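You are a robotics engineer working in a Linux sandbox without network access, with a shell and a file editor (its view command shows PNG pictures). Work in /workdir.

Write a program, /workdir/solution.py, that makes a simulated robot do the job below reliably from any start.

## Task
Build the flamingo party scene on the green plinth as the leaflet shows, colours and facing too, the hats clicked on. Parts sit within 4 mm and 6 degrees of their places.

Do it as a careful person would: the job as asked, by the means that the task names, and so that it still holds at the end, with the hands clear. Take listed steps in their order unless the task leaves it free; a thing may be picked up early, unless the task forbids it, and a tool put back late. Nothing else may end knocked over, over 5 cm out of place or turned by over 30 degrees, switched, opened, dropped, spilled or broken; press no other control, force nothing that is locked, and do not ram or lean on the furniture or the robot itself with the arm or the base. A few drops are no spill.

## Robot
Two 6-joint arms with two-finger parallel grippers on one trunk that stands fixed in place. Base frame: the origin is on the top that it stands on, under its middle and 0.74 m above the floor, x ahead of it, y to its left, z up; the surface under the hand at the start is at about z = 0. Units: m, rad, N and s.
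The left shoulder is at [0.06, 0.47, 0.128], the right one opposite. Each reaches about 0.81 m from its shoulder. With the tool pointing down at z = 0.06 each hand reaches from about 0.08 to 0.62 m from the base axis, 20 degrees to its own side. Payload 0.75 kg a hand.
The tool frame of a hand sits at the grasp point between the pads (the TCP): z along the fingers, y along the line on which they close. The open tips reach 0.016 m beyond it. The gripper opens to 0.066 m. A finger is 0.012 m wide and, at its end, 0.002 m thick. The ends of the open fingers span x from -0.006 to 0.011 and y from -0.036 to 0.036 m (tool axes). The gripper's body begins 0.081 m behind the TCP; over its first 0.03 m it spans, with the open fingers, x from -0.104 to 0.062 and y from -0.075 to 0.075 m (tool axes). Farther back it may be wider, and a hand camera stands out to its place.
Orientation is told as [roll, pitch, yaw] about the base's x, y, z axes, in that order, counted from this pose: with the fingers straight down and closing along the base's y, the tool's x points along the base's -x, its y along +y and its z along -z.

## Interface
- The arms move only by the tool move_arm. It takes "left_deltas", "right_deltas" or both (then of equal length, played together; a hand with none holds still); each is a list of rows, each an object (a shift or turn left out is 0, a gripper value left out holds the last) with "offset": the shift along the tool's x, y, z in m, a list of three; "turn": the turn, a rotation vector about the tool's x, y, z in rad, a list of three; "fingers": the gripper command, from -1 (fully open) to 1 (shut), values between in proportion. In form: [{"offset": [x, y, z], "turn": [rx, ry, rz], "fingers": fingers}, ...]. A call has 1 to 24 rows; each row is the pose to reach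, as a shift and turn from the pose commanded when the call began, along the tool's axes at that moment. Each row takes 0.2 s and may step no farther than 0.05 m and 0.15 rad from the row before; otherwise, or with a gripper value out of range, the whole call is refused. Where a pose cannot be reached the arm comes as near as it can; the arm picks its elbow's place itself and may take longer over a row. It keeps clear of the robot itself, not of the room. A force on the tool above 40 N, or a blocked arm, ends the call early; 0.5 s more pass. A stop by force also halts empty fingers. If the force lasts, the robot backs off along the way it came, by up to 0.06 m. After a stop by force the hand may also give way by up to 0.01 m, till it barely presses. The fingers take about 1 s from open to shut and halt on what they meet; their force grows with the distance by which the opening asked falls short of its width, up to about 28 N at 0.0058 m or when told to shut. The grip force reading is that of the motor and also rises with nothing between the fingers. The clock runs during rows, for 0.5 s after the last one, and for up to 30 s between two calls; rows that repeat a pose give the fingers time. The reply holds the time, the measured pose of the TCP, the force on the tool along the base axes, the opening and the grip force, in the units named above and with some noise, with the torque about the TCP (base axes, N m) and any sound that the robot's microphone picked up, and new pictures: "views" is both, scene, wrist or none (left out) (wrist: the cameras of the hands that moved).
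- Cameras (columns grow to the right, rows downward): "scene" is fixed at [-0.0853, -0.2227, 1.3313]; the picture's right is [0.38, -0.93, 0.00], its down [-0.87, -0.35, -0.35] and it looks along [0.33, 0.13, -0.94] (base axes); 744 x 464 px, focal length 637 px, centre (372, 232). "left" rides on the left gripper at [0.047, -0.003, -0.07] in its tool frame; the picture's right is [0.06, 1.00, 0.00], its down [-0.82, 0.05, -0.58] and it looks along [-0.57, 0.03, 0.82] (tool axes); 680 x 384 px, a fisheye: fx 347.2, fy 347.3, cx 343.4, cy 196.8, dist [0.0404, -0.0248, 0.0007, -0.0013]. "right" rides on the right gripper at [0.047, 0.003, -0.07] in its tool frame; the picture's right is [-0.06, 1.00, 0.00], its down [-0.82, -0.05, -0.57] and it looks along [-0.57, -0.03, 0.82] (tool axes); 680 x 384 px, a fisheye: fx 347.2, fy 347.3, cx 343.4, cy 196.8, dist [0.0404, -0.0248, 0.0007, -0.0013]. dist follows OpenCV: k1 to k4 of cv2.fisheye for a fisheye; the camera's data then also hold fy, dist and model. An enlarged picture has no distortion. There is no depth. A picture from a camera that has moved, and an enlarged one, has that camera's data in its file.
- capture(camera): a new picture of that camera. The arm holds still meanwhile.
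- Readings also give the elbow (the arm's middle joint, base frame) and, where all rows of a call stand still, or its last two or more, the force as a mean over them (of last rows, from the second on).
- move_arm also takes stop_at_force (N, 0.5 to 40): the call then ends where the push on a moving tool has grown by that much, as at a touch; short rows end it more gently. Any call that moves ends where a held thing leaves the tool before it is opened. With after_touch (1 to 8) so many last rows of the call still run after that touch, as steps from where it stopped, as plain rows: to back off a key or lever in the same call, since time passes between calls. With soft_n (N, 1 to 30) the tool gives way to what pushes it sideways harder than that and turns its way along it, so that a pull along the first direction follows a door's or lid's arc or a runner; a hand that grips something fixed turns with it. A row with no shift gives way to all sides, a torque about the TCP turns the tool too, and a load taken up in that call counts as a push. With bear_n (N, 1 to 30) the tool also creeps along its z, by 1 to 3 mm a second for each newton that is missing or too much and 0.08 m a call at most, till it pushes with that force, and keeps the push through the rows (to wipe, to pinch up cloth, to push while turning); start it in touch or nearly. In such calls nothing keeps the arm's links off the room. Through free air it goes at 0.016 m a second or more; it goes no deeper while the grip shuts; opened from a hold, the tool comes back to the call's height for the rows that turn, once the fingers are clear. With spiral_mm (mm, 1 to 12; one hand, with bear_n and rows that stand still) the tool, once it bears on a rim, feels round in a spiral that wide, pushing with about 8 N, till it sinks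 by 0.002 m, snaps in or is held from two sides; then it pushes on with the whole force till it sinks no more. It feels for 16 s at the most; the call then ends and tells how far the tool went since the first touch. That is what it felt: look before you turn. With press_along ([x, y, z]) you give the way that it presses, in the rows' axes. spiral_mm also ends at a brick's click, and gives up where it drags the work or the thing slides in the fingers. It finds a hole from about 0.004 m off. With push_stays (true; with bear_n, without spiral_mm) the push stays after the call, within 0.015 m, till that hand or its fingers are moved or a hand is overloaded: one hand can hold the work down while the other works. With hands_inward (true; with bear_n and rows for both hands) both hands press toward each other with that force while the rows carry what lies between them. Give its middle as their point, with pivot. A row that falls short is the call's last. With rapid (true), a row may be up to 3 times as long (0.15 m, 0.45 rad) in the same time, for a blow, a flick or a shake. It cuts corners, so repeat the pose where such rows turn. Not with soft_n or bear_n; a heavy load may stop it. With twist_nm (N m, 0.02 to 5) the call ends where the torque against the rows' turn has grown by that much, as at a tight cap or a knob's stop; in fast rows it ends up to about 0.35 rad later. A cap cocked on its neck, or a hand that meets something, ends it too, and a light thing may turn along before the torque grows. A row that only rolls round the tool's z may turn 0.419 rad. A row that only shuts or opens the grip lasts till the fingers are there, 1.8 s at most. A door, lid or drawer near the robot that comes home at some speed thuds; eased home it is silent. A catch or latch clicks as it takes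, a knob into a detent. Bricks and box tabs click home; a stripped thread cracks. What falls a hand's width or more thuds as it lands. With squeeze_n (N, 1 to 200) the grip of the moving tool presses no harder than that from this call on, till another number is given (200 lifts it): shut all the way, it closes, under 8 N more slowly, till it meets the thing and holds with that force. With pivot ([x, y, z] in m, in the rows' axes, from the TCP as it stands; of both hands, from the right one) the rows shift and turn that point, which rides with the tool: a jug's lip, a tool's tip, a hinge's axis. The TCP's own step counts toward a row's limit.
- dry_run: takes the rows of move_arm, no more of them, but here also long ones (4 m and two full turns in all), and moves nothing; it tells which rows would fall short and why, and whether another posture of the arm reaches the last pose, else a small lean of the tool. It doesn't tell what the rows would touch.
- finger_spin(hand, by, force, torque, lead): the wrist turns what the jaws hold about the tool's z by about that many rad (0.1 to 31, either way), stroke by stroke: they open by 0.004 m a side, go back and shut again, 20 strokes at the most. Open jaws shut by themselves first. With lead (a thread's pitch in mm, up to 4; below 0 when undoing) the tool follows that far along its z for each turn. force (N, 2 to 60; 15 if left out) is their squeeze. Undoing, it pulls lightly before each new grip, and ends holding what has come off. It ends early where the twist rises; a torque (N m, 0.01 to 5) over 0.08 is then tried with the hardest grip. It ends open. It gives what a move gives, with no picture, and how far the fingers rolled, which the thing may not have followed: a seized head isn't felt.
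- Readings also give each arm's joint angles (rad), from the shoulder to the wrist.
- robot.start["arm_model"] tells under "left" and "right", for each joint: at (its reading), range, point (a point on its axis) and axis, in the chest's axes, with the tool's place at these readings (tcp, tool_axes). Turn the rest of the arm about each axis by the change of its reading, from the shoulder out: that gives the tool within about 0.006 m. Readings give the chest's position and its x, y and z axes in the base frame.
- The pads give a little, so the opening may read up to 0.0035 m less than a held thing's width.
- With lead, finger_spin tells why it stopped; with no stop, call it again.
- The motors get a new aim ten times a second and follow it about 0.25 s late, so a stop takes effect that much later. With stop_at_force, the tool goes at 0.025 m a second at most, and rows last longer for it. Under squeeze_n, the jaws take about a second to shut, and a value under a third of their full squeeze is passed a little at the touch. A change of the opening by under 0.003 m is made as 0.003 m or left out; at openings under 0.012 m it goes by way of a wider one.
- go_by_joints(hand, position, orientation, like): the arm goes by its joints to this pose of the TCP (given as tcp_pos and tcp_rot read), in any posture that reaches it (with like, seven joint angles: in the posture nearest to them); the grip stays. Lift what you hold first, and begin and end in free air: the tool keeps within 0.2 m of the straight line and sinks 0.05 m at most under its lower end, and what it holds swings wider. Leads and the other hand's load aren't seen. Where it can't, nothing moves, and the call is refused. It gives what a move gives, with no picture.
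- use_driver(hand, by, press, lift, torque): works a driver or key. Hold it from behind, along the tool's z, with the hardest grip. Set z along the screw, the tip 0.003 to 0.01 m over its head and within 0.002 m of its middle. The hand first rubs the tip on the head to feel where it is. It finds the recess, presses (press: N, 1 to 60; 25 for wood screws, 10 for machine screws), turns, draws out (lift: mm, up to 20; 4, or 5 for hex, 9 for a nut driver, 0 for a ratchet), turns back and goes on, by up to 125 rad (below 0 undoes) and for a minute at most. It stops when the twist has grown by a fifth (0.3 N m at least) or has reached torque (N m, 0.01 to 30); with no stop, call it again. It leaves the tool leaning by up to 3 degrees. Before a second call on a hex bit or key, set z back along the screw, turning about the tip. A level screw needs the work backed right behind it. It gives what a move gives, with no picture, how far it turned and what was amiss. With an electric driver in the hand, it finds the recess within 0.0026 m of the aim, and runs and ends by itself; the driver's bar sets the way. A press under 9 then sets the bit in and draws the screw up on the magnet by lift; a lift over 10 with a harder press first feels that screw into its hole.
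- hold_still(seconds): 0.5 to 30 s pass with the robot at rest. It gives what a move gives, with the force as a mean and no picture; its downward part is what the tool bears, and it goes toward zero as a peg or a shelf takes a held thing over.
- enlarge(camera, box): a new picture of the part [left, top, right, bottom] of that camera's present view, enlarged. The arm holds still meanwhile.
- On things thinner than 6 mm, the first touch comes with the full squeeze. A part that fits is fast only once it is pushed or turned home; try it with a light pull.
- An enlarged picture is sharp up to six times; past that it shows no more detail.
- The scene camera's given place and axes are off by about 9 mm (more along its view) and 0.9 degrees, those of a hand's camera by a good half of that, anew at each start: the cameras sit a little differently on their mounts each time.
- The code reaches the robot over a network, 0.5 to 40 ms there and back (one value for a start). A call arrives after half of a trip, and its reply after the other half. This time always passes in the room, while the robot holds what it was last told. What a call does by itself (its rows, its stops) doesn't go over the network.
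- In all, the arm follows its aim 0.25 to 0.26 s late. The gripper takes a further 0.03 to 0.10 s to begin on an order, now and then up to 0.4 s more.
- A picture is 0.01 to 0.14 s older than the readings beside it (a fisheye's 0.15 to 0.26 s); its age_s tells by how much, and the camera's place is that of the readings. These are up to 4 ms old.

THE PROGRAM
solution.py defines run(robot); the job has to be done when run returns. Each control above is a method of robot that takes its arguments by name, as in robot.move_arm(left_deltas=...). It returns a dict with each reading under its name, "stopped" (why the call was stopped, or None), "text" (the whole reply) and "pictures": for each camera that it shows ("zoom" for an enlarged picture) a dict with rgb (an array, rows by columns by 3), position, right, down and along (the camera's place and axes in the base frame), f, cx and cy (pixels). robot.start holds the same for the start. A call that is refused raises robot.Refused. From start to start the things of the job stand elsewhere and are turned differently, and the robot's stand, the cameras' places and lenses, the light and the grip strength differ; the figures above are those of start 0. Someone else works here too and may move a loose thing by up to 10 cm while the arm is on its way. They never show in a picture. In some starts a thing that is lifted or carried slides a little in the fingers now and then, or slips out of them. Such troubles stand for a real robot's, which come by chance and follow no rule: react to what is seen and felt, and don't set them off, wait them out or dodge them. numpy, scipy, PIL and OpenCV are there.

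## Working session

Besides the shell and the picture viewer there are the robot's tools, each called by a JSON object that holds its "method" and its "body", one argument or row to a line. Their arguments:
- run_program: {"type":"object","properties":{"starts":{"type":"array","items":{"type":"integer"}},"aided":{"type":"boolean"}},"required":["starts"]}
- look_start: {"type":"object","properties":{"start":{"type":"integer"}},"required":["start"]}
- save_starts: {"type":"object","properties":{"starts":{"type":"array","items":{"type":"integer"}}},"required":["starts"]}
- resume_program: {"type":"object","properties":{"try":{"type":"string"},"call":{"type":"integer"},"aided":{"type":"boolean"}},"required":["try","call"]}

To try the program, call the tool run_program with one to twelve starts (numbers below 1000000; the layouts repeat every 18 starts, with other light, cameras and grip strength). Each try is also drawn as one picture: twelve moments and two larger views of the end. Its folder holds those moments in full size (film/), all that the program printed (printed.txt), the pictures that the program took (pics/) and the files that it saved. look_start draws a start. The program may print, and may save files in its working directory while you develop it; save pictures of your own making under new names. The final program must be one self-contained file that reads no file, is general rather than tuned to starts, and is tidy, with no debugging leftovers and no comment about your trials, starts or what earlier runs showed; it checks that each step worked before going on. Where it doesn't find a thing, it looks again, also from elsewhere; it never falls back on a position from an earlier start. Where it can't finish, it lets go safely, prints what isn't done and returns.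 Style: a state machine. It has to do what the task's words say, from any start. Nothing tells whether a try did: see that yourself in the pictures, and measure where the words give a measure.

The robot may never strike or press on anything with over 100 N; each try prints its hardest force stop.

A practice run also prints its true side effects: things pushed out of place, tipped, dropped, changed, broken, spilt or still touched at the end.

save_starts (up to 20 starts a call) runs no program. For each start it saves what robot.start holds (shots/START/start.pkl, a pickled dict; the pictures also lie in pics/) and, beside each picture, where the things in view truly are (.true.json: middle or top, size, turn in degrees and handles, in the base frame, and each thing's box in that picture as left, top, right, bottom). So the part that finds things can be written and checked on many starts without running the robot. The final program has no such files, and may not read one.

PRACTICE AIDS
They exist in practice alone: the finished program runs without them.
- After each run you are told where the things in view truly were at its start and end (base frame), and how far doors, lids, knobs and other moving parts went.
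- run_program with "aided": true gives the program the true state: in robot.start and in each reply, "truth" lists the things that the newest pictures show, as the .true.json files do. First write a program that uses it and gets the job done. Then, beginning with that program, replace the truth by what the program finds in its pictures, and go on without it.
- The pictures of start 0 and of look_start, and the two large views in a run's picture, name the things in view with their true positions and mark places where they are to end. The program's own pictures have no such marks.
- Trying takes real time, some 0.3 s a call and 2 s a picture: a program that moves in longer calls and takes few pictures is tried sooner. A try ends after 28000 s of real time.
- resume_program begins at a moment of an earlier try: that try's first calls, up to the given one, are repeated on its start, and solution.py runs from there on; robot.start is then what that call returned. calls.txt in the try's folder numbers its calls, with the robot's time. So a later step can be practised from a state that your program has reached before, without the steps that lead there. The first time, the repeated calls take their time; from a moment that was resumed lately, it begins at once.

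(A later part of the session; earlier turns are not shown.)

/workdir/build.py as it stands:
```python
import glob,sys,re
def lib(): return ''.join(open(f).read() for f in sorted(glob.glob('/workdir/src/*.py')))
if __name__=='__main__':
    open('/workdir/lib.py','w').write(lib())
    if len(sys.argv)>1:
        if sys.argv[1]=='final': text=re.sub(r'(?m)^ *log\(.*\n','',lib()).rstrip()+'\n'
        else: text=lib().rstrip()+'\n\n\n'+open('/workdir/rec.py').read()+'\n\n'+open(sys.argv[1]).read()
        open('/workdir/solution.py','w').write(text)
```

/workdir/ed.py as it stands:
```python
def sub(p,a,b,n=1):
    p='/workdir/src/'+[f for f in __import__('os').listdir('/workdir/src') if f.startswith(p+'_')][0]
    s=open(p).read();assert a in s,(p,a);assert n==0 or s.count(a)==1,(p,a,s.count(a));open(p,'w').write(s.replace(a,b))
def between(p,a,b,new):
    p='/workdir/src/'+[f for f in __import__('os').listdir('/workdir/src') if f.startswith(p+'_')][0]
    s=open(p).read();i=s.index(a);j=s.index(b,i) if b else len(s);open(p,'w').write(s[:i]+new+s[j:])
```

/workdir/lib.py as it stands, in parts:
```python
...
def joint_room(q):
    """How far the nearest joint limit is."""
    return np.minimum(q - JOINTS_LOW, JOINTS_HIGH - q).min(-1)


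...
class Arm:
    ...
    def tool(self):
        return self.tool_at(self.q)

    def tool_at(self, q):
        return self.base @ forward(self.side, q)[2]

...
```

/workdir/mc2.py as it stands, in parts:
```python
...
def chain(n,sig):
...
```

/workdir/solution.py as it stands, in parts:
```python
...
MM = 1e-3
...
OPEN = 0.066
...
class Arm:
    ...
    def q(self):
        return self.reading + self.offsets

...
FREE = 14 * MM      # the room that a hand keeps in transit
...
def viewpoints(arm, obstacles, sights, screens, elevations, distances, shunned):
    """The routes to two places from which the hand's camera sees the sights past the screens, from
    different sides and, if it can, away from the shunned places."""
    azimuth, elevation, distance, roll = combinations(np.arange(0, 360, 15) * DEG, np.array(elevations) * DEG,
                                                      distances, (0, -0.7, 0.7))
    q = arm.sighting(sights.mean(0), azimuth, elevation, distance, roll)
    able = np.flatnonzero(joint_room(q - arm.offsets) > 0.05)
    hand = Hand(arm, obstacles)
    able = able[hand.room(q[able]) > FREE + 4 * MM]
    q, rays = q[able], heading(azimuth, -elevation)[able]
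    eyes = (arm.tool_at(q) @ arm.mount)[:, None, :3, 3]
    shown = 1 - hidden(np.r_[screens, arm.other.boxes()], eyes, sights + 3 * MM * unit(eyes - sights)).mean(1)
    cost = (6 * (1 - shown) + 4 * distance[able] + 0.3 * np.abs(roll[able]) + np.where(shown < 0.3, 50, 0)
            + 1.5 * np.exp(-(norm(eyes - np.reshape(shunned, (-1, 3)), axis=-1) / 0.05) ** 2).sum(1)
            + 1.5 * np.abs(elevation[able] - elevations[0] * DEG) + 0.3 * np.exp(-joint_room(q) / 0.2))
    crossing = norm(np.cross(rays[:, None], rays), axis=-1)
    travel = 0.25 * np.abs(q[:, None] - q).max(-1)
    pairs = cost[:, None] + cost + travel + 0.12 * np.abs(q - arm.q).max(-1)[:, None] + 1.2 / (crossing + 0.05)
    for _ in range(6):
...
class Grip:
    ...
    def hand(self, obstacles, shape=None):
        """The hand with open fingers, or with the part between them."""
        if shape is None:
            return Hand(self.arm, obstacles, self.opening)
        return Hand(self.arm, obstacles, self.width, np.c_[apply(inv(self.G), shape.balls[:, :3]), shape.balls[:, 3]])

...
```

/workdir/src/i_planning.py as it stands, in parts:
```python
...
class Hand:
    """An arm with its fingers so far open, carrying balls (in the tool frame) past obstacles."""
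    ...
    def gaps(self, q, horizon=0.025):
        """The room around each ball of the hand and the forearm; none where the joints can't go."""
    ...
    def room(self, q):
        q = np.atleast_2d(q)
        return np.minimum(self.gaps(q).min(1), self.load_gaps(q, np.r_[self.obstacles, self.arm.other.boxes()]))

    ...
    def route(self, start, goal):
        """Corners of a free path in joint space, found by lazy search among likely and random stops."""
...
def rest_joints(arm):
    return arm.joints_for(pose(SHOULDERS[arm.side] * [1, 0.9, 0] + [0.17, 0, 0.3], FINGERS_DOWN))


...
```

```bash
cd /workdir && cat src/k_job.py
```

```text
# -------------------------------------------------------- the state machine

# The first look round, for the left hand (mirrored for the right): the point of the table looked at,
# azimuth and elevation of the line of sight, its length, and the camera's roll.
SURVEY = [(0.31, 0.0, -75, 50, 0.30, 0), (0.31, 0.0, -50, 70, 0.3, -70), (0.31, 0.0, -30, 65, 0.30, 0),
          (0.31, 0.0, -50, 70, 0.3, 60), (0.31, 0.0, -5, 55, 0.28, 0), (0.42, 0.1, -10, 70, 0.3, 0),
          (0.42, 0.2, 0, 50, 0.33, 0), (0.42, 0.33, 25, 60, 0.3, 0), (0.42, 0.36, -30, 75, 0.3, 0),
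          (0.42, 0.2, -40, 70, 0.3, 0), (0.2, 0.12, -60, 75, 0.33, 0), (0.17, 0.1, -120, 65, 0.33, 0),
          (0.15, 0.22, -115, 75, 0.33, 0), (0.2, 0.33, -90, 70, 0.33, 0), (0.22, 0.4, -40, 85, 0.33, 0),
          (0.26, 0.46, 15, 70, 0.33, 0)]
# Where a lost part is looked for.
SEARCH = np.c_[(*combinations((0.13, 0.29, 0.45), (-0.36, -0.18, 0, 0.18, 0.34)), np.full(15, 0.02))]
PATIENCE = 8    # setbacks with one part before it is left undone
HOVER = 12 * MM
LEAN = 3 * DEG  # how far a stick tips towards a side of its hole


def cube(middle, half):
    return middle + half * np.r_[np.eye(3), -np.eye(3)]


class Job:
    """Each state is a method that does its step, checks it, and returns the next state."""

    def __init__(self, robot):
        self.arms = [Arm(robot, side) for side in SHOULDERS]
        self.arms[0].other, self.arms[1].other = self.arms[::-1]
        self.scene = self.part = self.grip = self.landing = None
        self.place = None       # where the part is to be put down, if not in its seat
        self.way = None         # the joint angles on the last stretch to the part
        self.holding = False
        self.views = []
        self.shunned = []       # the camera's places before setbacks
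        self.setbacks = 0
        self.inspected = False
        self.finishing = 0      # tries at ending safely

    # ---- helpers

    def loaded_hand(self):
        return self.grip.hand(self.scene.obstacles(self.part), self.part.shape)

    def park(self, *arms):
        """Takes the arms to rest, fingers open. One that finds no path lets the other go first and backs out."""
        for second_try, arm in itertools.product((False, True), sorted(arms, key=lambda arm: -arm.tool[2, 3])):
            hand, rest = Hand(arm, self.scene.obstacles(), arm.opening), rest_joints(arm)
            if np.abs(arm.q - rest).max() > 0.1:
                if second_try:
                    self.withdraw(hand)
                    hand.go(rest)
                elif route := hand.route(arm.q, rest):
                    arm.follow(*route)
            if second_try and arm.opening < OPEN - 3 * MM:
                arm.grip(OPEN)

    def nearest_arm(self, point):
        return min(self.arms, key=lambda arm: norm(SHOULDERS[arm.side] - point))

    def look_at(self, arm, sights, elevations, distances, frame_points=None, unknown=np.zeros((0, 16))):
        """Views of the sights from two sides, enlarged to the frame's points if there are any."""
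        obstacles, screens, views = np.r_[self.scene.obstacles(), unknown], self.scene.obstacles(self.part), []
        for route in viewpoints(arm, obstacles, sights, screens, elevations, distances, self.shunned[-4:]):
            arm.follow(*route, hold=3)
            views.append(arm.look() if frame_points is None else arm.zoom(frame_points))
        return views

    def look_from_above(self, arm, target, clearance):
        """Views of a stretch of table, with the hand kept over whatever may stand there."""
        return self.look_at(arm, cube(target * [1, 1, 0] + 0.04 * Z, 0.02), (65, 50, 80),
                            max(0.22, clearance + 0.1) + np.array([0, 0.06, 0.12]),
                            unknown=box(pose(0.45 * X), (0.22, 0.6, clearance)))

    def check_hold(self):
        """Follows the held part with the hand, and makes sure that it is still there."""
        self.part.T = self.grip.arm.tool @ inv(self.grip.G)
        if not 0.3 * self.grip.width < self.grip.arm.opening < self.grip.opening - 2 * MM:
            self.holding = False
            raise Setback(f"the {self.part} is not in the hand")

    def withdraw(self, hand, rise=0.0):
        arm = hand.arm
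        way = hand.way_out(arm.tool, rise)
        if way is None:
            way = arm.joints_for(shifted(arm.tool, np.outer(np.arange(0, 0.041, 0.008), Z)))
            way = way[joint_room(way - arm.offsets) > -0.05]
        if len(way):
            arm.follow(way, pace=0.5)

    def let_go(self):
        arm = self.grip.arm
        arm.follow(arm.q)
        arm.grip(self.grip.opening)
        self.holding = False
        self.withdraw(self.grip.hand(self.scene.obstacles()))

    def give_up_hold(self):
        """Lets go; a part that is still held is first lowered as far as there is room."""
        arm = self.grip.arm
        if self.holding:
            self.holding = False
            way = arm.joints_for(shifted(arm.tool, np.outer(np.arange(0, 0.4, 0.006), -Z)))
            way = way[np.logical_and.accumulate(self.loaded_hand().room(way) > 0)]
            if len(way):
                arm.follow(way, hold=2)
                self.check_hold()
        self.let_go()

    def hover_over(self, poses, height):
        """Carries the part to that height over the easiest of the poses that there is room for."""
        hand, grip, arm = self.loaded_hand(), self.grip, self.grip.arm
        targets = shifted(poses @ grip.G, height * Z)
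        apart = norm(to_twist(inv(targets) @ arm.tool) / np.repeat([0.03, 0.3], 3), axis=1)
        least_room = -min(2 + 2 * grip.setbacks, 7) * MM      # the hand's balls have that much to spare
        if apart.min() < 1 and len(grip.easiest(poses[[apart.argmin()]], hand.obstacles, least_room)):
            arm.follow(*arm.joints_for(shifted(targets[apart.argmin()], [8 * MM * Z, 0 * Z])), hold=2)
            return True
        self.park(arm.other)
        if hand.room(arm.q)[0] < FREE / 2:
            self.withdraw(hand, LIFT - HOVER)
        for T in grip.easiest(poses, hand.obstacles, least_room)[:5]:
            way = hand.way_out(shifted(T @ grip.G, height * Z), LIFT - HOVER)
            route = way is not None and hand.route(arm.q, way[-1])
            if route:
                arm.follow(*route, way[::-1], hold=2)
                return True
        return False

    def seat_points(self):
        """Points round the part and its seat, for a picture of both."""
        return np.r_[apply(self.part.T, self.part.shape.corners.clip(None, 0.12)),
                     cube(self.scene.mouth(self.part)[:3, 3], 0.035)]

    def seen_in_seat(self):
        """Whether the other hand's camera shows the part in its seat."""
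        part, scene = self.part, self.scene
        self.views = [self.grip.arm.other.zoom(self.seat_points())]
        scene.register(self.views)
        seat = nearest_turn(scene.goal(part), part.shape, part.T)
        if part.shape.top_heavy:
            seat = pose(seat[:3, 3], part.T[:3, :3])
        fit = fit_outline(part, seat, self.views, scene.obstacles(part), (5, 3, 1.5, 1), (2 * MM, 0.04))
        log("sits", str(part), float(fit.support), 1000 * to_twist(inv(seat) @ fit.T))
        sight = unit(seat[:3, 3] - self.views[0].eye)
        T = shifted(fit.T, sight * (sight @ (seat - fit.T)[:3, 3]))     # one view tells little about the distance
        if fit.support > 0.3 and scene.in_seat(part, T):
            part.T = T
            return True
        return False

    # ---- states

    def survey(self):
        """Looks round with both hands, calibrates them on the plinth and finds the things.
        After a setback, the looks come from other sides."""
        views = []
        for arm in self.arms:
            arm.follow(rest_joints(arm))
        for arm in self.arms[::-1]:
            mirror = np.sign(SHOULDERS[arm.side][1])
            for x, y, azimuth, elevation, distance, roll in SURVEY:
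                target = np.array([x, y * mirror if y else -0.04, 0.02])
                azimuth = mirror * (azimuth - 6 * self.setbacks)
                arm.follow(arm.sighting(target, azimuth * DEG, elevation * DEG, distance, mirror * roll * DEG), hold=2)
                views.append(arm.look())
            arm.follow(rest_joints(arm))
        self.scene = Scene(calibrate(self.arms, views), views)
        self.scene.find(self.scene.parts, views)
        self.scene.find_studs(views)
        return self.choose

    def choose(self):
        """Takes up the next part in the leaflet's order; parts with no known place are looked for first."""
        waiting = [part for part in self.scene.parts if not part.seated and part.setbacks < PATIENCE
                   and (part.bearer is None or part.bearer.setbacks < PATIENCE)]
        missing = [part for part in waiting if part.T is None]
        self.part, self.grip, self.place = (missing + waiting + [None])[0], None, None
        self.views = []
        if not waiting:
            return self.finish if self.inspected else self.inspect
        return self.search if missing else self.locate

    def search(self):
        """Looks for a lost part, first where it was last seen, then farther and farther from there."""
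        part, scene = self.part, self.scene
        missing = [other for other in scene.parts if other.T is None]
        clearance = RACK_TOP + max(other.shape.height for other in missing)
        first = scene.plinth[:3, 3] if part.lost_at is None else part.lost_at
        views = []
        for target in [first, *sorted(SEARCH, key=lambda target: norm(target - first))]:
            arm = self.nearest_arm(target)
            self.park(*self.arms if not views else [arm.other])
            try:
                views += self.look_from_above(arm, target, clearance)
            except Setback:
                continue
            scene.find([other for other in missing if other.T is None], views[-6:])
            if part.T is not None:
                return self.choose
        raise Setback(f"the {part} was not found", PATIENCE / 3)

    def locate(self):
        """Takes a close look at the part."""
        part, scene = self.part, self.scene
        self.park(*self.arms)
        grip, known = direct_grip(scene, part, self.arms, scene.obstacles(part)), part.T
        extent = norm(part.shape.corners - part.shape.heart, axis=1).max() + 0.012
        self.views = self.look_at(grip.arm if grip else self.nearest_arm(part.heart),
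                                  apply(part.T, part.shape.mark_points * [0, 1, 1]), (50, 35, 65, 80),
                                  max(0.17, 2.3 * extent) + np.array([0, 0.05, 0.11]), cube(part.heart, extent))
        scene.find([part], self.views)
        if part.T is None:
            part.T = known
            self.park(*self.arms)
            part.lose()
            raise Setback(f"the {part} is not where it was")
        part.seated = scene.sits_right(part, part.T)
        return self.choose if part.seated else self.plan

    def plan(self):
        """Picks the hand and its grip."""
        self.grip, self.place = best_grip(self.scene, self.part, self.arms)
        log("grip", self.grip.arm.side, 1000 * apply(self.grip.G, [0.0025, 0, 0.016])[0], self.grip.G[:3, 2], 1000 * self.grip.opening, float(self.grip.cost), self.place is not None)
        return self.approach

    def approach(self):
        """Brings the hand before the part and lets its own camera see that the part is still there."""
        part, scene, grip = self.part, self.scene, self.grip
        self.park(grip.arm.other)
        hand, planned = grip.hand(scene.obstacles()), part.heart
        way = hand.way_out(scene.grounded(part) @ grip.G)
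        if way is None:
            raise Setback(f"there is no room to reach the {part}")
        grip.arm.grip(grip.opening)
        hand.go(way[-1], hold=3)
        view = grip.arm.zoom(np.r_[apply(part.T, part.shape.corners), cube(part.heart, 0.02)])
        view.play = 0.3 * MM
        self.views.append(view)
        alone = fit_outline(part, part.T, [view], scene.obstacles(part), (4, 2.5, 1.5), (2 * MM, 0.02))
        fit = fit_outline(part, alone.T, self.views, scene.obstacles(part), (3, 2, 1))
        log("approach", float(alone.support), float(fit.support), 1000 * (apply(fit.T, part.shape.heart)[0] - part.heart))
        if alone.support < 0.15:
            raise Setback(f"the {part} is no longer where it was")
        part.T = fit.T if part.shape.turns else shifted(part.T, apply(fit.T, part.shape.heart)[0] - planned)
        tools = grip.arm.tool_at(way[::-1])
        self.way = grip.arm.joints_for(shifted(tools, (scene.grounded(part) @ grip.G - tools[-1])[:3, 3]))
        return self.grasp

    def grasp(self):
        """Takes the part and lifts it; one that is in its seat already only has to be set right."""
        part, grip, arm = self.part, self.grip, self.grip.arm
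        arm.follow(self.way, pace=0.4, hold=2)
        log("grasp error", 1000 * to_twist(inv(part.T @ grip.G) @ arm.tool))
        arm.grip(0)
        log("width", arm.opening, arm.reply[arm.side + "_grasp_force"])
        grip.G = inv(part.T) @ arm.tool
        self.holding, part.handled, self.landing = True, True, Landing(grip, part.shape)
        self.check_hold()
        if (part.bearer or part.shape.top_heavy) and self.scene.in_seat(part, part.T):
            self.landing.aim_at(self.scene.mouth(part), part.T)
            return self.click if part.bearer else self.lean
        self.withdraw(self.loaded_hand(), LIFT)
        self.check_hold()
        return self.carry if self.place is None else self.put_down

    def put_down(self):
        """Lays the part on the bare table, to be taken anew."""
        grip, arm = self.grip, self.grip.arm
        if not self.hover_over(self.place[None], HOVER):
            self.place = better_place(self.scene, self.part, grip, self.arms)
            raise Setback(f"there is no room to put the {self.part} down")
        self.check_hold()
        tips = hand_balls(round(grip.opening, 3))[:FINGER_BALLS]
        sunk = -gaps(self.scene.floors, apply(self.place @ grip.G, tips[:, :3]), tips[:, 3]).min()
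        arm.follow(arm.joints_for(shifted(self.place @ grip.G, (1 * MM + max(sunk, 0)) * Z)), pace=0.1, hold=2)
        self.check_hold()
        self.let_go()
        self.part.put_downs += 1
        if self.part.put_downs > 2 and not self.finishing:
            raise Setback(f"the {self.part} had to be put down again and again")
        return self.choose

    def carry(self):
        """Brings the part over its seat."""
        part, scene = self.part, self.scene
        if not self.hover_over(seated_poses(scene.goal(part), part.shape), part.shape.depth + HOVER):
            if part.shape.turns != 1 or self.grip.setbacks > 2.5:   # a flat part may topple when it is put down
                self.place = better_place(scene, part, self.grip, self.arms)
            raise Setback(f"there is no room to bring the {part} to its seat")
        self.check_hold()
        return self.measure

    def measure(self):
        """The other hand looks where the seat is, and how the part lies in the fingers."""
        part, scene, grip = self.part, self.scene, self.grip
        ends, body = np.outer((-1, 1), part.shape.span * Y), np.outer((0.15, 0.3), part.shape.height * Z)
        sights = np.r_[apply(scene.mouth(part), ends + 1 * MM * Z), apply(part.T, np.r_[ends, body])]
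        self.views = self.look_at(grip.arm.other, sights, (30, 20, 40, 52), (0.16, 0.2, 0.26, 0.33), self.seat_points())
        self.check_hold()
        unsure = 2 - (scene.register_on(part.bearer, self.views) if part.bearer else scene.register(self.views))
        views = [view.carried(grip.arm.tool) for view in self.views]
        fit = fit_in_hand(part, grip.arm.tool, views, scene.obstacles(part))
        change = to_twist(inv(part.T) @ fit.T)
        log("in hand", 1000 * change, float(fit.support), unsure, "plinth", 1000 * scene.plinth[:2, 3], 1000 * scene.plinth[1, 0])
        if fit.support < 0.35:
            raise Setback(f"the {part} could not be made out in the hand", 0.7)
        part.T, grip.G = fit.T, inv(fit.T) @ grip.arm.tool
        if norm(change[3:5]) > 0.07 or norm(change[:3]) > 7 * MM:
            raise Setback(f"the {part} has moved in the fingers", 0.25)
        if unsure == 2 and grip.setbacks > 0.4:
            return self.find_plinth
        if unsure == 2 or unsure and grip.setbacks < 0.9:
            raise Setback(f"the seat of the {part} was not seen from two sides", 0.5)
        return self.insert

    def find_plinth(self):
        """The hand with the part makes way, and the other one looks where the plinth has got to.
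        Without it the job ends: the hands could not even keep clear of it."""
        arm, views = self.grip.arm, []
        self.withdraw(self.loaded_hand(), LIFT)
        self.park(arm.other)
        self.loaded_hand().go(rest_joints(arm))
        self.check_hold()
        for _ in range(3):
            views += self.look_from_above(arm.other, self.scene.plinth[:3, 3], 0.15)
            self.shunned += [view.eye for view in views[-2:]]
            if self.scene.find_plinth(views):
                raise Setback("the plinth had to be looked for")
        self.part.trouble = "the plinth was not found"
        return self.finish

    def insert(self):
        """Lets the part's foot down into its seat."""
        part, landing = self.part, self.landing
        landing.aim_at(self.scene.mouth(part), part.T)
        if not landing.touch_down():
            raise Setback(f"the {part} did not find its way in", 0.4)
        if part.bearer:
            return self.click
        home = landing.slide_home()
        self.check_hold()
        if not (home or self.seen_in_seat()):
            self.withdraw(self.loaded_hand(), LIFT)
            raise Setback(f"the {part} stuck on its way in")
        return self.lean if part.shape.top_heavy else self.release

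    def click(self):
        """Presses a hat home. On its peg it counts as put down: a pull might lift the bearer with it."""
        self.holding = False
        self.part.clicked = self.landing.click_home()
        self.check_hold()
        if not self.part.clicked:
            raise Setback(f"the {self.part} was not heard to click on", PATIENCE / 3)
        return self.release

    def lean(self):
        """A tall stick tips over in its square hole, too far if into a corner. So it is leant on a side."""
        part, arm = self.part, self.grip.arm
        pivot = self.scene.mouth(part) @ pose(-part.shape.depth / 2 * Z)
        sides = np.array([X, Y, -X, -Y])
        wanted = Z + LEAN * sides[(sides @ apply(inv(pivot), part.heart)[0]).argmax()]
        for _ in range(3):
            swing = np.cross(unit(apply(inv(pivot), part.heart)[0]), wanted)
            log("lean", 1000 * apply(inv(pivot), part.heart)[0], 1000 * swing)
            if norm(swing) < LEAN / 4:
                break
            arm.follow(arm.joints_for(pivot @ from_twist(np.r_[0, 0, 0, swing]) @ inv(pivot) @ arm.tool), hold=2)
            self.check_hold()
        return self.release

    def release(self):
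        """Lets go, and looks whether the part stays in its seat."""
        self.let_go()
        self.part.seated, self.inspected = self.seen_in_seat(), False
        if not self.part.seated:
            raise Setback(f"the {self.part} was not seen in its seat")
        return self.choose

    def recover(self):
        """After a setback: goes on with a part that is still held, else lets go and starts afresh."""
        part = self.part
        if self.holding:
            self.check_hold()
            if gaps(self.scene.floors, apply(part.T, part.shape.corners)).min() < 3 * MM:
                self.withdraw(self.loaded_hand(), LIFT)
            take_anew = self.grip.setbacks > 2.5 and part.shape.turns != 1
            if self.place is None and (take_anew or part.setbacks >= PATIENCE):
                self.place = better_place(self.scene, part, self.grip, self.arms)
            if part.setbacks < PATIENCE + 2:
                return self.carry if self.place is None else self.put_down
        if self.grip:
            self.give_up_hold()
        return self.choose

    def inspect(self):
        """A last look at the whole scene. A part that no longer shows in its seat gets its turn again."""
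        scene, views = self.scene, []
        tops = np.vstack([apply(scene.goal(part), (part.shape.height + 3 * MM) * Z)
                          for part in scene.parts if part.bearer is None])
        self.inspected = True
        for arm in self.arms:
            self.park(*self.arms)
            views += self.look_at(arm, tops, (35, 25, 50), (0.26, 0.32), np.r_[tops, apply(scene.plinth, RIMS)])
        scene.register(views)
        for part in (part for part in scene.parts if part.seated):
            score, T = scene.try_pose(part, part.T, views)
            log("inspect", str(part), float(score), 1000 * to_twist(inv(scene.goal(part)) @ T))
            if score > 0.25:
                part.T = T
            if score <= 0.25 or not scene.sits_right(part, T):
                part.seated, part.trouble, part.setbacks = False, "it did not pass the last look", part.setbacks + 1.5
        return self.choose

    def finish(self):
        """Lets go of whatever is held, as low as may be, and takes the hands away."""
        self.finishing += 1
        if self.holding and self.finishing == 1:
            self.place = better_place(self.scene, self.part, self.grip, self.arms)
            if self.place is not None:
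                self.put_down()
        if self.grip:
            self.give_up_hold()
        self.park(*self.arms)
        return None

    def after(self, setback):
        """Counts the setback and gives the state to go on with."""
        self.setbacks += setback.weight
        self.shunned += [view.eye for view in self.views[:2]]
        if self.part:
            self.part.setbacks += setback.weight
            self.part.trouble = str(setback)
        if self.grip:
            self.grip.setbacks += setback.weight
        if self.scene is None:
            print(f"The first look round failed: {setback}.")
            return self.survey if self.setbacks < 3 else None
        if self.finishing or self.setbacks > 6 * PATIENCE:
            return self.finish if self.finishing < 3 else None
        return self.recover

    def report(self):
        undone = [part for part in (self.scene.parts if self.scene else kit()) if not part.seated]
        for part in undone:
            print(f"Not done: the {part} is not in its place ({part.trouble}).")
        if not undone:
            print("The scene is built.")


def run(robot):
    job = Job(robot)
    state = job.survey
    while state:
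        try:
            state = state()
        except Setback as setback:
            state = job.after(setback)
        except (ValueError, IndexError, cv2.error) as error:
            state = job.after(Setback(f"a reckoning failed: {error}"))
    job.report()
```

```bash
cd /workdir && cat mc.py; cat src/d_arm.py; diff -r bak/029 src | head -200
```

```text
from tools import *
data=pickle.load(open('cache/loose.pkl','rb'));K=kit()
def floor(S,p):
    z=np.arange(0.04,-0.001,-0.0005);pts=np.c_[np.tile(p[:2],(len(z),1)),z];return z[np.argmax(gaps(S.floors,pts)<=1e-4)]
def sample(S,p,R,sig):
    pool=[apply(T,p.shape.heart)[0] for i,k,T in data if K[k].shape.kind==p.shape.kind]
    while True:
        h=pool[R.integers(len(pool))]+np.r_[R.normal(0,sig,2),0];yaw=R.uniform(0,2*np.pi);f=floor(S,h);sh=p.shape
        if sh.kind=='present':
            lying=R.random()<.2;h[2]=f+(.008 if lying else .013);T=pose(h)@turn(2,yaw)@turn(1,np.pi/2*lying)@pose(-sh.heart)
        elif sh.kind=='hat': h[2]=f+.0082;T=pose(h)@turn(2,yaw)@turn(1,103*DEG)@pose(-sh.heart)
        else:
            h[2]=f+.0104;ff=floor(S,h-heading(yaw)*.06)+.0025;T=pose(h)@turn(2,yaw)@turn(1,np.pi/2-np.arcsin((h[2]-ff)/.062))@pose(-sh.heart)
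        b=apply(T,sh.balls[:,:3]);r=sh.balls[:,3]
        if gaps(S.floors[[0,-1]],b,r).min()>-.0025 and gaps(S.floors,b,r).min()>-.0025 and gaps(S.things(p),b,r).min()>.004 and gaps(S.surroundings,b,r).min()>0 and gaps(S.floors[-1:],b,r).min()>.003:
            return S.tidied(sh,T,[])
def case(n,sig=.02):
    R=np.random.default_rng(n);i=n%18
    if i not in C: 
        A,V,S,tr=scene_of(i);C[i]=(A,S,[p.T for p in S.parts])
    A,S,Ts=C[i];arms=list(A.values())
    for a in arms: a.reading=rest_joints(a)-a.offsets
    k=R.choice([0,1,5,6,7,8,11,12])
    for j,p in enumerate(S.parts): p.T,p.seated,p.setbacks=(S.goal(p),True,0) if j<k else (Ts[j],False,0)
    p=S.parts[k];p.T=sample(S,p,R,sig);return S,p,arms
def solve(S,p,arms):
    out=''
    for _ in range(3):
        try: g,pl=best_grip(S,p,arms)
        except Setback: return out+'NOGRIP'
        tag=('T%d'%(-1000*g.least_room) if g.least_room else 'S' if g.opening-g.width<.0069 else '')
        if pl is None: return out+'direct'+tag
        p.T=pl;out+='via'+tag+'-'
    return out+'LOOP'
C={}
if __name__=='__main__':
    for n in range(*map(int,sys.argv[1:4])):
        S,p,arms=case(n);h=p.heart*1000;z=p.T[:3,2];t=time.time();r=solve(S,p,arms)
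        print(n,p.shape.kind.split()[-1],r,h.round(),z,'%.0fs'%(time.time()-t),flush=True)
# -------------------------------------------------------------------- arms

class Arm:
    """One arm. Its joint angles q are the true ones: the readings plus calibrated offsets."""

    def __init__(self, robot, side):
        self.robot, self.side, self.other = robot, side, None
        self.lens = robot.start["pictures"][side]
        self.given_mount = inv(forward(side, read_joints(robot.start, side))[2]) @ camera_pose(self.lens)
        self.mount, self.offsets, self.base = self.given_mount, np.zeros(6), np.eye(4)
        self.blind = np.zeros(self.lens["rgb"].shape[:2], "u1")
        self.gains = white_balance([self.lens["rgb"]])
        self.aim = None     # the commanded joint angles, while they are known
        self.heard_snap = False
        self.read(robot.start)

    @property
    def q(self):
        return self.reading + self.offsets

    @property
    def tool(self):
        return self.tool_at(self.q)

    def tool_at(self, q):
        return self.base @ forward(self.side, q)[2]

    def joints_for(self, T):
        return inverse(self.side, inv(self.base) @ T)

    def can_take(self, q):
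        """Whether the joints can take these angles. One that has come to rest beyond its limit may stay there."""
        low, high = np.minimum(JOINTS_LOW, self.reading - 0.002), np.maximum(JOINTS_HIGH, self.reading + 0.002)
        return ((q - self.offsets > low) & (q - self.offsets < high)).all(-1)

    def read(self, reply):
        self.reading = read_joints(reply, self.side)
        self.opening = reply[self.side + "_grip_width"]
        self.reply = reply

    def call(self, control, **arguments):
        try:
            reply = getattr(self.robot, control)(**arguments)
        except self.robot.Refused as refusal:
            raise Setback(f"{control} was refused: {refusal}") from refusal
        self.read(reply)
        self.other.read(reply)
        self.heard_snap |= bool(re.search("heard:.*(snap|click)", reply["text"]))
        return reply

    def anchor(self):
        """Rows count from the commanded pose; this call makes that pose a known one."""
        aim = self.reading + friction_lag(self.side, self.reading, 0)
        T = forward(self.side, aim)[2]
        angles = Rotation.from_matrix(T[:3, :3] @ FINGERS_DOWN).as_euler("xyz")
        self.call("go_by_joints", hand=self.side, position=T[:3, 3].tolist(), orientation=angles.tolist(),
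                  like=list(self.reply[self.side + "_joint angles"]))
        self.aim = aim

    def aim_for(self, q, way):
        return q - self.offsets + friction_lag(self.side, q, way)

    def steps(self, a, b, pace=1.0):
        """Aims from a to b, as far apart as rows may be."""
        for n in itertools.count(1):
            aims = np.linspace(a, b, n + 1)
            T = forward(self.side, aims)[2]
            shift, spin = norm(to_twist(inv(T[:-1]) @ T[1:]).reshape(-1, 2, 3), axis=2).max(0)
            if shift < 0.048 * pace and spin < 0.145 * pace:
                return list(aims[1:])

    def move(self, rows):
        """One call of rows. If the arm is stopped on the way, the commanded poses are lost."""
        aim, self.aim = self.aim, None
        reply = self.call("move_arm", **{self.side + "_deltas": rows})
        if reply["stopped"] or "out of reach" in reply["text"]:
            self.other.aim = None
            raise Setback(f"the {self.side} arm was stopped: {reply['stopped'] or 'out of reach'}")
        self.aim = aim

    def send(self, aims):
        """Plays the aims as rows, which count from the commanded pose."""
        while len(aims):
            twists = to_twist(inv(forward(self.side, self.aim)[2]) @ forward(self.side, aims[:24])[2])
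            count = np.argmax(np.r_[norm(twists[:, 3:], axis=1) > 2.4, True])
            self.move([{"offset": twist[:3].tolist(), "turn": twist[3:].tolist()} for twist in twists[:count]])
            self.aim, aims = aims[count - 1], aims[count:]

    def follow(self, *legs, pace=1.0, hold=1):
        """Moves through legs of joint angles, pausing after each so as not to cut the corner."""
        if self.aim is None:
            self.anchor()
        aims, start = [self.aim], self.q
        for leg in map(np.atleast_2d, legs):
            for q in leg:
                aims += self.steps(aims[-1], self.aim_for(q, np.clip((q - start) / 0.005, -1, 1)), pace)
            aims, start = aims + aims[-1:], leg[-1]
        self.send(aims[1:-1] + aims[-1:] * hold)

    def grip(self, opening):
        """Opens the fingers so wide; 0 shuts them with all their force."""
        self.move([{"fingers": float(np.clip(1 - 2 * opening / OPEN, -1, 1))}] * 2)

    def in_sight(self, points):
        """Whether points, given in the camera's frame, show beside the open fingers."""
        size = np.array(self.blind.shape[::-1])
        pixels = np.round(to_pixels(self.lens, points)).astype(int)
        within = pixels.clip(0, size - 1)
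        return (pixels == within).all(-1) & (self.blind[within[..., 1], within[..., 0]] == 0)

    def look(self):
        return View(self, self.robot.capture(camera=self.side)["pictures"][self.side])

    def zoom(self, points):
        """An enlarged picture that holds the points."""
        pixels = to_pixels(self.lens, apply(inv(self.tool @ self.mount), points))
        size = np.array(self.lens["rgb"].shape[1::-1])
        half = np.clip(np.ptp(pixels, axis=0).max() / 2, 57, size[1] / 2)
        middle = np.clip((pixels.min(0) + pixels.max(0)) / 2, half, size - half)
        frame_box = [int(v) for v in np.r_[middle - half, middle + half]]
        return View(self, self.robot.enlarge(camera=self.side, box=frame_box)["pictures"]["zoom"])

    def sighting(self, target, azimuth, elevation, distance, roll=0.0, above=0.25):
        """Joint angles from which the camera sees the target, so far above the picture's middle."""
        eye = pose(target - heading(azimuth, -elevation) * np.asarray(distance)[..., None])
        level = pose(axes=np.c_[Y, Z, X])
        camera = eye @ turn(2, azimuth) @ turn(1, elevation) @ level @ turn(2, roll) @ turn(0, -above)
        return self.joints_for(camera @ inv(self.mount))

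    def boxes(self, q=None):
        """This arm as obstacles."""
        elbow, wrist, tool = forward(self.side, self.q if q is None else q)
        shoulder = SHOULDERS[self.side]
        return np.vstack([capsule(shoulder * [1, 1, 0], shoulder, 0.07), capsule(shoulder, elbow, 0.06),
                          capsule(elbow, wrist, 0.045), moved(self.base @ tool, hand_boxes(self.opening))])


diff -r bak/029/d_arm.py src/d_arm.py
30a31,35
>     def can_take(self, q):
>         """Whether the joints can take these angles. One that has come to rest beyond its limit may stay there."""
>         low, high = np.minimum(JOINTS_LOW, self.reading - 0.002), np.maximum(JOINTS_HIGH, self.reading + 0.002)
>         return ((q - self.offsets > low) & (q - self.offsets < high)).all(-1)
> 
diff -r bak/029/e_plinth.py src/e_plinth.py
149a150,165
> def match_top(views, plinth):
>     """The pose near the given one in which the edges and openings of the plinth's top fit the views' green."""
>     cell, trials = 1.5 * MM, []
>     x, y = np.meshgrid(np.arange(-140, 141) * cell, np.arange(-180, 181) * cell, indexing="ij")
>     top = (np.abs(x) < PLINTH_HALF[0]) & (np.abs(y) < PLINTH_HALF[1])
>     for u, v, length, width in np.r_[SLOTS, np.c_[HOLES, np.full(HOLES.shape, HOLE_RADIUS)]]:
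>         top &= (np.abs(x - u) > length) | (np.abs(y - v) > width)
>     top = top[90:-90, 85:-85].astype("f4")
>     pattern = cv2.GaussianBlur(top, None, 1) - 0.9 * cv2.GaussianBlur(top, None, 3)
>     for T in plinth @ turn(2, np.arange(-40, 40.1, 1.25) * DEG):
>         seen, green = votes(views, apply(T, np.dstack([x, y, 0 * x])), bit("green")).astype("f4")
>         match = cv2.filter2D(2 * green - seen, -1, pattern, borderType=cv2.BORDER_CONSTANT)
>         trials.append((match.max(), T @ pose((x.flat[match.argmax()], y.flat[match.argmax()], 0))))
>     return max(trials, key=lambda trial: trial[0])[1]
> 
> 
diff -r bak/029/f_shapes.py src/f_shapes.py
158a159
>     put_downs: int = 0
diff -r bak/029/h_scene.py src/h_scene.py
230,242c230,233
<         """Finds the plinth by its rims where it was; else where it takes in most of the green in the views."""
<         if self.register(views) == len(views):
<             return True
<         cell, before, best = 2 * MM, self.plinth, (0, self.plinth)
<         x, y = np.meshgrid(np.arange(-0.18, 0.18, cell), np.arange(-0.25, 0.25, cell), indexing="ij")
<         for T in self.plinth @ turn(2, np.arange(-30, 31, 2) * DEG):
<             seen, green = votes(views, apply(T, np.dstack([x, y, 0 * x])), bit("green"))
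<             greenness = (green > 1) * (green / np.maximum(seen, 1))
<             filled = ndimage.uniform_filter(greenness, np.round(2 * PLINTH_HALF / cell))
<             i = filled.argmax()
<             best = max(best, (filled.max(), T @ pose((x.flat[i], y.flat[i], 0))), key=lambda b: b[0])
<         self.move_plinth(best[1])
<         found = self.register(views, 0.55) == len(views)
---
>         """Looks for a plinth that has been pushed aside. It is found if its rims show in two of the views."""
>         before = self.plinth
>         self.move_plinth(match_top(views, before))
>         found = self.register(views, 0.55) > 1
diff -r bak/029/i_planning.py src/i_planning.py
22c22
<         able = joint_room(q - self.arm.offsets) > 0
---
>         able = self.arm.can_take(q)
64a65
>         """Whether the straight way in joint space is free. From an end that is a little tight, the room must grow."""
67,68c68,70
<         from_end = np.minimum(np.arange(count), np.arange(count)[::-1])
<         return (room > np.minimum(FREE, min(room[0], room[-1]) - 2 * MM + 1.5 * MM * from_end))[1:-1].all()
---
>         first, last = np.where(room > -FREE, room, 0)[[0, -1]]
>         growth = 1.5 * MM * np.arange(count) - 2 * MM
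>         return (room > np.minimum(first + growth, last + growth[::-1]).clip(None, FREE))[1:-1].all()
281,282d282
< 
< 
diff -r bak/029/k_job.py src/k_job.py
95a96,107
>     def give_up_hold(self):
>         """Lets go; a part that is still held is first lowered as far as there is room."""
>         arm = self.grip.arm
>         if self.holding:
>             self.holding = False
>             way = arm.joints_for(shifted(arm.tool, np.outer(np.arange(0, 0.4, 0.006), -Z)))
>             way = way[np.logical_and.accumulate(self.loaded_hand().room(way) > 0)]
>             if len(way):
>                 arm.follow(way, hold=2)
>                 self.check_hold()
>         self.let_go()
> 
264a277,279
>         self.part.put_downs += 1
>         if self.part.put_downs > 2 and not self.finishing:
>             raise Setback(f"the {self.part} had to be put down again and again")
271c286
<             if part.shape.turns != 1:
---
>             if part.shape.turns != 1 or self.grip.setbacks > 2.5:   # a flat part may topple when it is put down
301,302c316,318
<         """The hand with the part makes way, and the other one looks where the plinth has got to."""
<         arm = self.grip.arm
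---
>         """The hand with the part makes way, and the other one looks where the plinth has got to.
>         Without it the job ends: the hands could not even keep clear of it."""
>         arm, views = self.grip.arm, []
307,308c323,329
<         found = self.scene.find_plinth(self.look_from_above(arm.other, self.scene.plinth[:3, 3], 0.15))
<         raise Setback("the plinth had to be looked for" if found else "the plinth was not found")
---
>         for _ in range(3):
>             views += self.look_from_above(arm.other, self.scene.plinth[:3, 3], 0.15)
>             self.shunned += [view.eye for view in views[-2:]]
>             if self.scene.find_plinth(views):
>                 raise Setback("the plinth had to be looked for")
>         self.part.trouble = "the plinth was not found"
>         return self.finish
370c391
<             self.let_go()
---
>             self.give_up_hold()
400c421
<             self.let_go()
---
>             self.give_up_hold()
```

```bash
cd /workdir && export OMP_NUM_THREADS=1 OPENBLAS_NUM_THREADS=1 && python3 build.py final && cat > t.py <<'EOF'
from mc2 import *
orig=Hand.go
def go(self,goal,*a,**k):
    r=self.route(self.arm.q,goal)
    if r is None:
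        g=self.gaps(goal)[0]
        print('no route; start room',self.room(self.arm.q)*1000,'goal room',self.room(goal)*1000,'ball',g.argmin(),len(g),'tool',self.arm.tool_at(goal)[:3,3]*1000, self.arm.tool_at(goal)[:3,2],'jr',joint_room(goal-self.arm.offsets))
    return orig(self,goal,*a,**k)
Hand.go=go
print(chain(175,.025))
EOF
time python3 t.py
```

```text
no route; start room [2.34] goal room [20.37] ball 0 97 tool [ 369.64 -224.45   82.04] [ 0.61 -0.57 -0.55] jr 0.2697994375098003
no route; start room [2.34] goal room [20.37] ball 0 97 tool [ 369.64 -224.45   82.04] [ 0.61 -0.57 -0.55] jr 0.2697994375098003
no route; start room [2.34] goal room [20.37] ball 0 97 tool [ 369.64 -224.45   82.04] [ 0.61 -0.57 -0.55] jr 0.2697994375098003
no route; start room [2.34] goal room [20.37] ball 0 97 tool [ 369.64 -224.45   82.04] [ 0.61 -0.57 -0.55] jr 0.2697994375098003
no route; start room [2.34] goal room [20.37] ball 0 97 tool [ 369.64 -224.45   82.04] [ 0.61 -0.57 -0.55] jr 0.2697994375098003
no route; start room [2.34] goal room [20.37] ball 0 97 tool [ 369.64 -224.45   82.04] [ 0.61 -0.57 -0.55] jr 0.2697994375098003
no route; start room [2.34] goal room [20.37] ball 0 97 tool [ 369.64 -224.45   82.04] [ 0.61 -0.57 -0.55] jr 0.2697994375098003
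no route; start room [2.34] goal room [20.37] ball 0 97 tool [ 369.64 -224.45   82.04] [ 0.61 -0.57 -0.55] jr 0.2697994375098003
(array([ 0.39, -0.24,  0.03]), ['approach: the right arm found no free path', 'approach: the right arm found no free path', 'approach: the right arm found no free path', 'approach: the right arm found no free path', 'approach: the right arm found no free path', 'approach: the right arm found no free path', 'approach: the right arm found no free path', 'approach: the right arm found no free path'], 'FAIL')
real	1m0.694s
user	1m0.395s
sys	0m0.088s
```

```bash
cd /workdir && export OMP_NUM_THREADS=1 OPENBLAS_NUM_THREADS=1 && cat > t.py <<'EOF'
from mc2 import *
orig=Hand.go
def go(self,goal,*a,**k):
    r=self.route(self.arm.q,goal)
    if r is None:
        g=self.gaps(self.arm.q)[0]
        print('no route; start room',self.room(self.arm.q)*1000,'ball',g.argmin(),len(g),'tool',self.arm.tool[:3,3]*1000, self.arm.tool[:3,2],'rest',np.abs(self.arm.q-rest_joints(self.arm)).max(), 'other rest',np.abs(self.arm.other.q-rest_joints(self.arm.other)).max())
        print(np.round(g*1000,1))
        raise SystemExit
    return orig(self,goal,*a,**k)
Hand.go=go
for name in 'locate plan approach grasp put_down carry recover'.split():
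    def wrap(f):
        def g(self):
            print('state',f.__name__,[(a.side,(a.tool[:3,3]*1000).round(),round(a.opening,3)) for a in self.arms],self.part.heart*1000);return f(self)
        g.__name__=f.__name__
        return g
    setattr(Job,name,wrap(getattr(Job,name)))
print(chain(175,.025))
EOF
time python3 t.py
```

```text
state locate [('left', array([230., 423., 300.]), 0.066), ('right', array([ 230., -423.,  300.]), 0.066)] [ 392.09 -244.31   32.4 ]
state plan [('left', array([230., 423., 300.]), 0.066), ('right', array([ 413., -311.,  103.]), 0.066)] [ 392.09 -244.31   32.4 ]
state approach [('left', array([230., 423., 300.]), 0.066), ('right', array([ 413., -311.,  103.]), 0.066)] [ 392.09 -244.31   32.4 ]
no route; start room [2.34] ball 25 97 tool [ 413.43 -311.49  102.69] [-0.33  0.32 -0.89] rest 1.4118425861869612 other rest 3.2526065174565133e-18
[ 2.8 12.5  5.8 14.4  9.7 16.9  3.7 10.1  6.4 12.1 10.5 15.1  4.9  7.3  7.4  9.6 11.7 13.2  3.7  4.8  6.2  7.3 10.6 11.6  3.1  2.3  5.   4.9 10.1 10.4  5.   2.4  6.   4.2 11.2 10.2  8.7  5.7  9.
  6.1 14.2 12.1 14.2 11.7 13.3 10.7 19.5 16.1 21.5 19.3 20.1 17.9 25.  19.  25.  25.  25.  25.  25.  25.  25.  25.  25.  25.  25.  25.  25.  25.  25.  25.  25.  25.  25.  25.  25.  25.  25.  25.
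 25.  25.  25.  25.  25.  25.  25.  25.  25.  25.  25.  25.  25.  25.  25.  25.  25.  25.  25. ]
real	0m8.483s
user	0m8.277s
sys	0m0.085s
```

```bash
cd /workdir && export OMP_NUM_THREADS=1 OPENBLAS_NUM_THREADS=1 && python3 - <<'EOF'
from ed import *
sub('i','''    able = able[hand.room(q[able]) > FREE + 4 * MM]
''','''    able = able[hand.room(q[able]) > FREE + 4 * MM]
    able = able[Hand(arm, obstacles, OPEN / 4).room(q[able]) > FREE]     # nothing stands between the fingers
''')
EOF
python3 build.py final && python3 lint.py; cat > t.py <<'EOF'
from mc2 import *
for n in (175,520,6,20,212): print(n,chain(n,.025))
EOF
time python3 t.py; rm -rf bak/030; cp -r src bak/030
```

```text
unused globals ['run']
unused attrs []
unknown attrs ['Refused', 'cache', 'capture', 'enlarge', 'start', 'x']
long lines []
175 (array([ 0.39, -0.24,  0.03]), [], 'OK')
520 (array([ 0.5 , -0.32,  0.01]), [], 'OK')
6 (array([ 0.49, -0.22,  0.02]), [], 'OK')
20 (array([0.26, 0.31, 0.01]), [], 'OK')
212 (array([ 0.2 , -0.24,  0.01]), [], 'OK')
real	0m23.037s
user	0m22.847s
sys	0m0.176s
```

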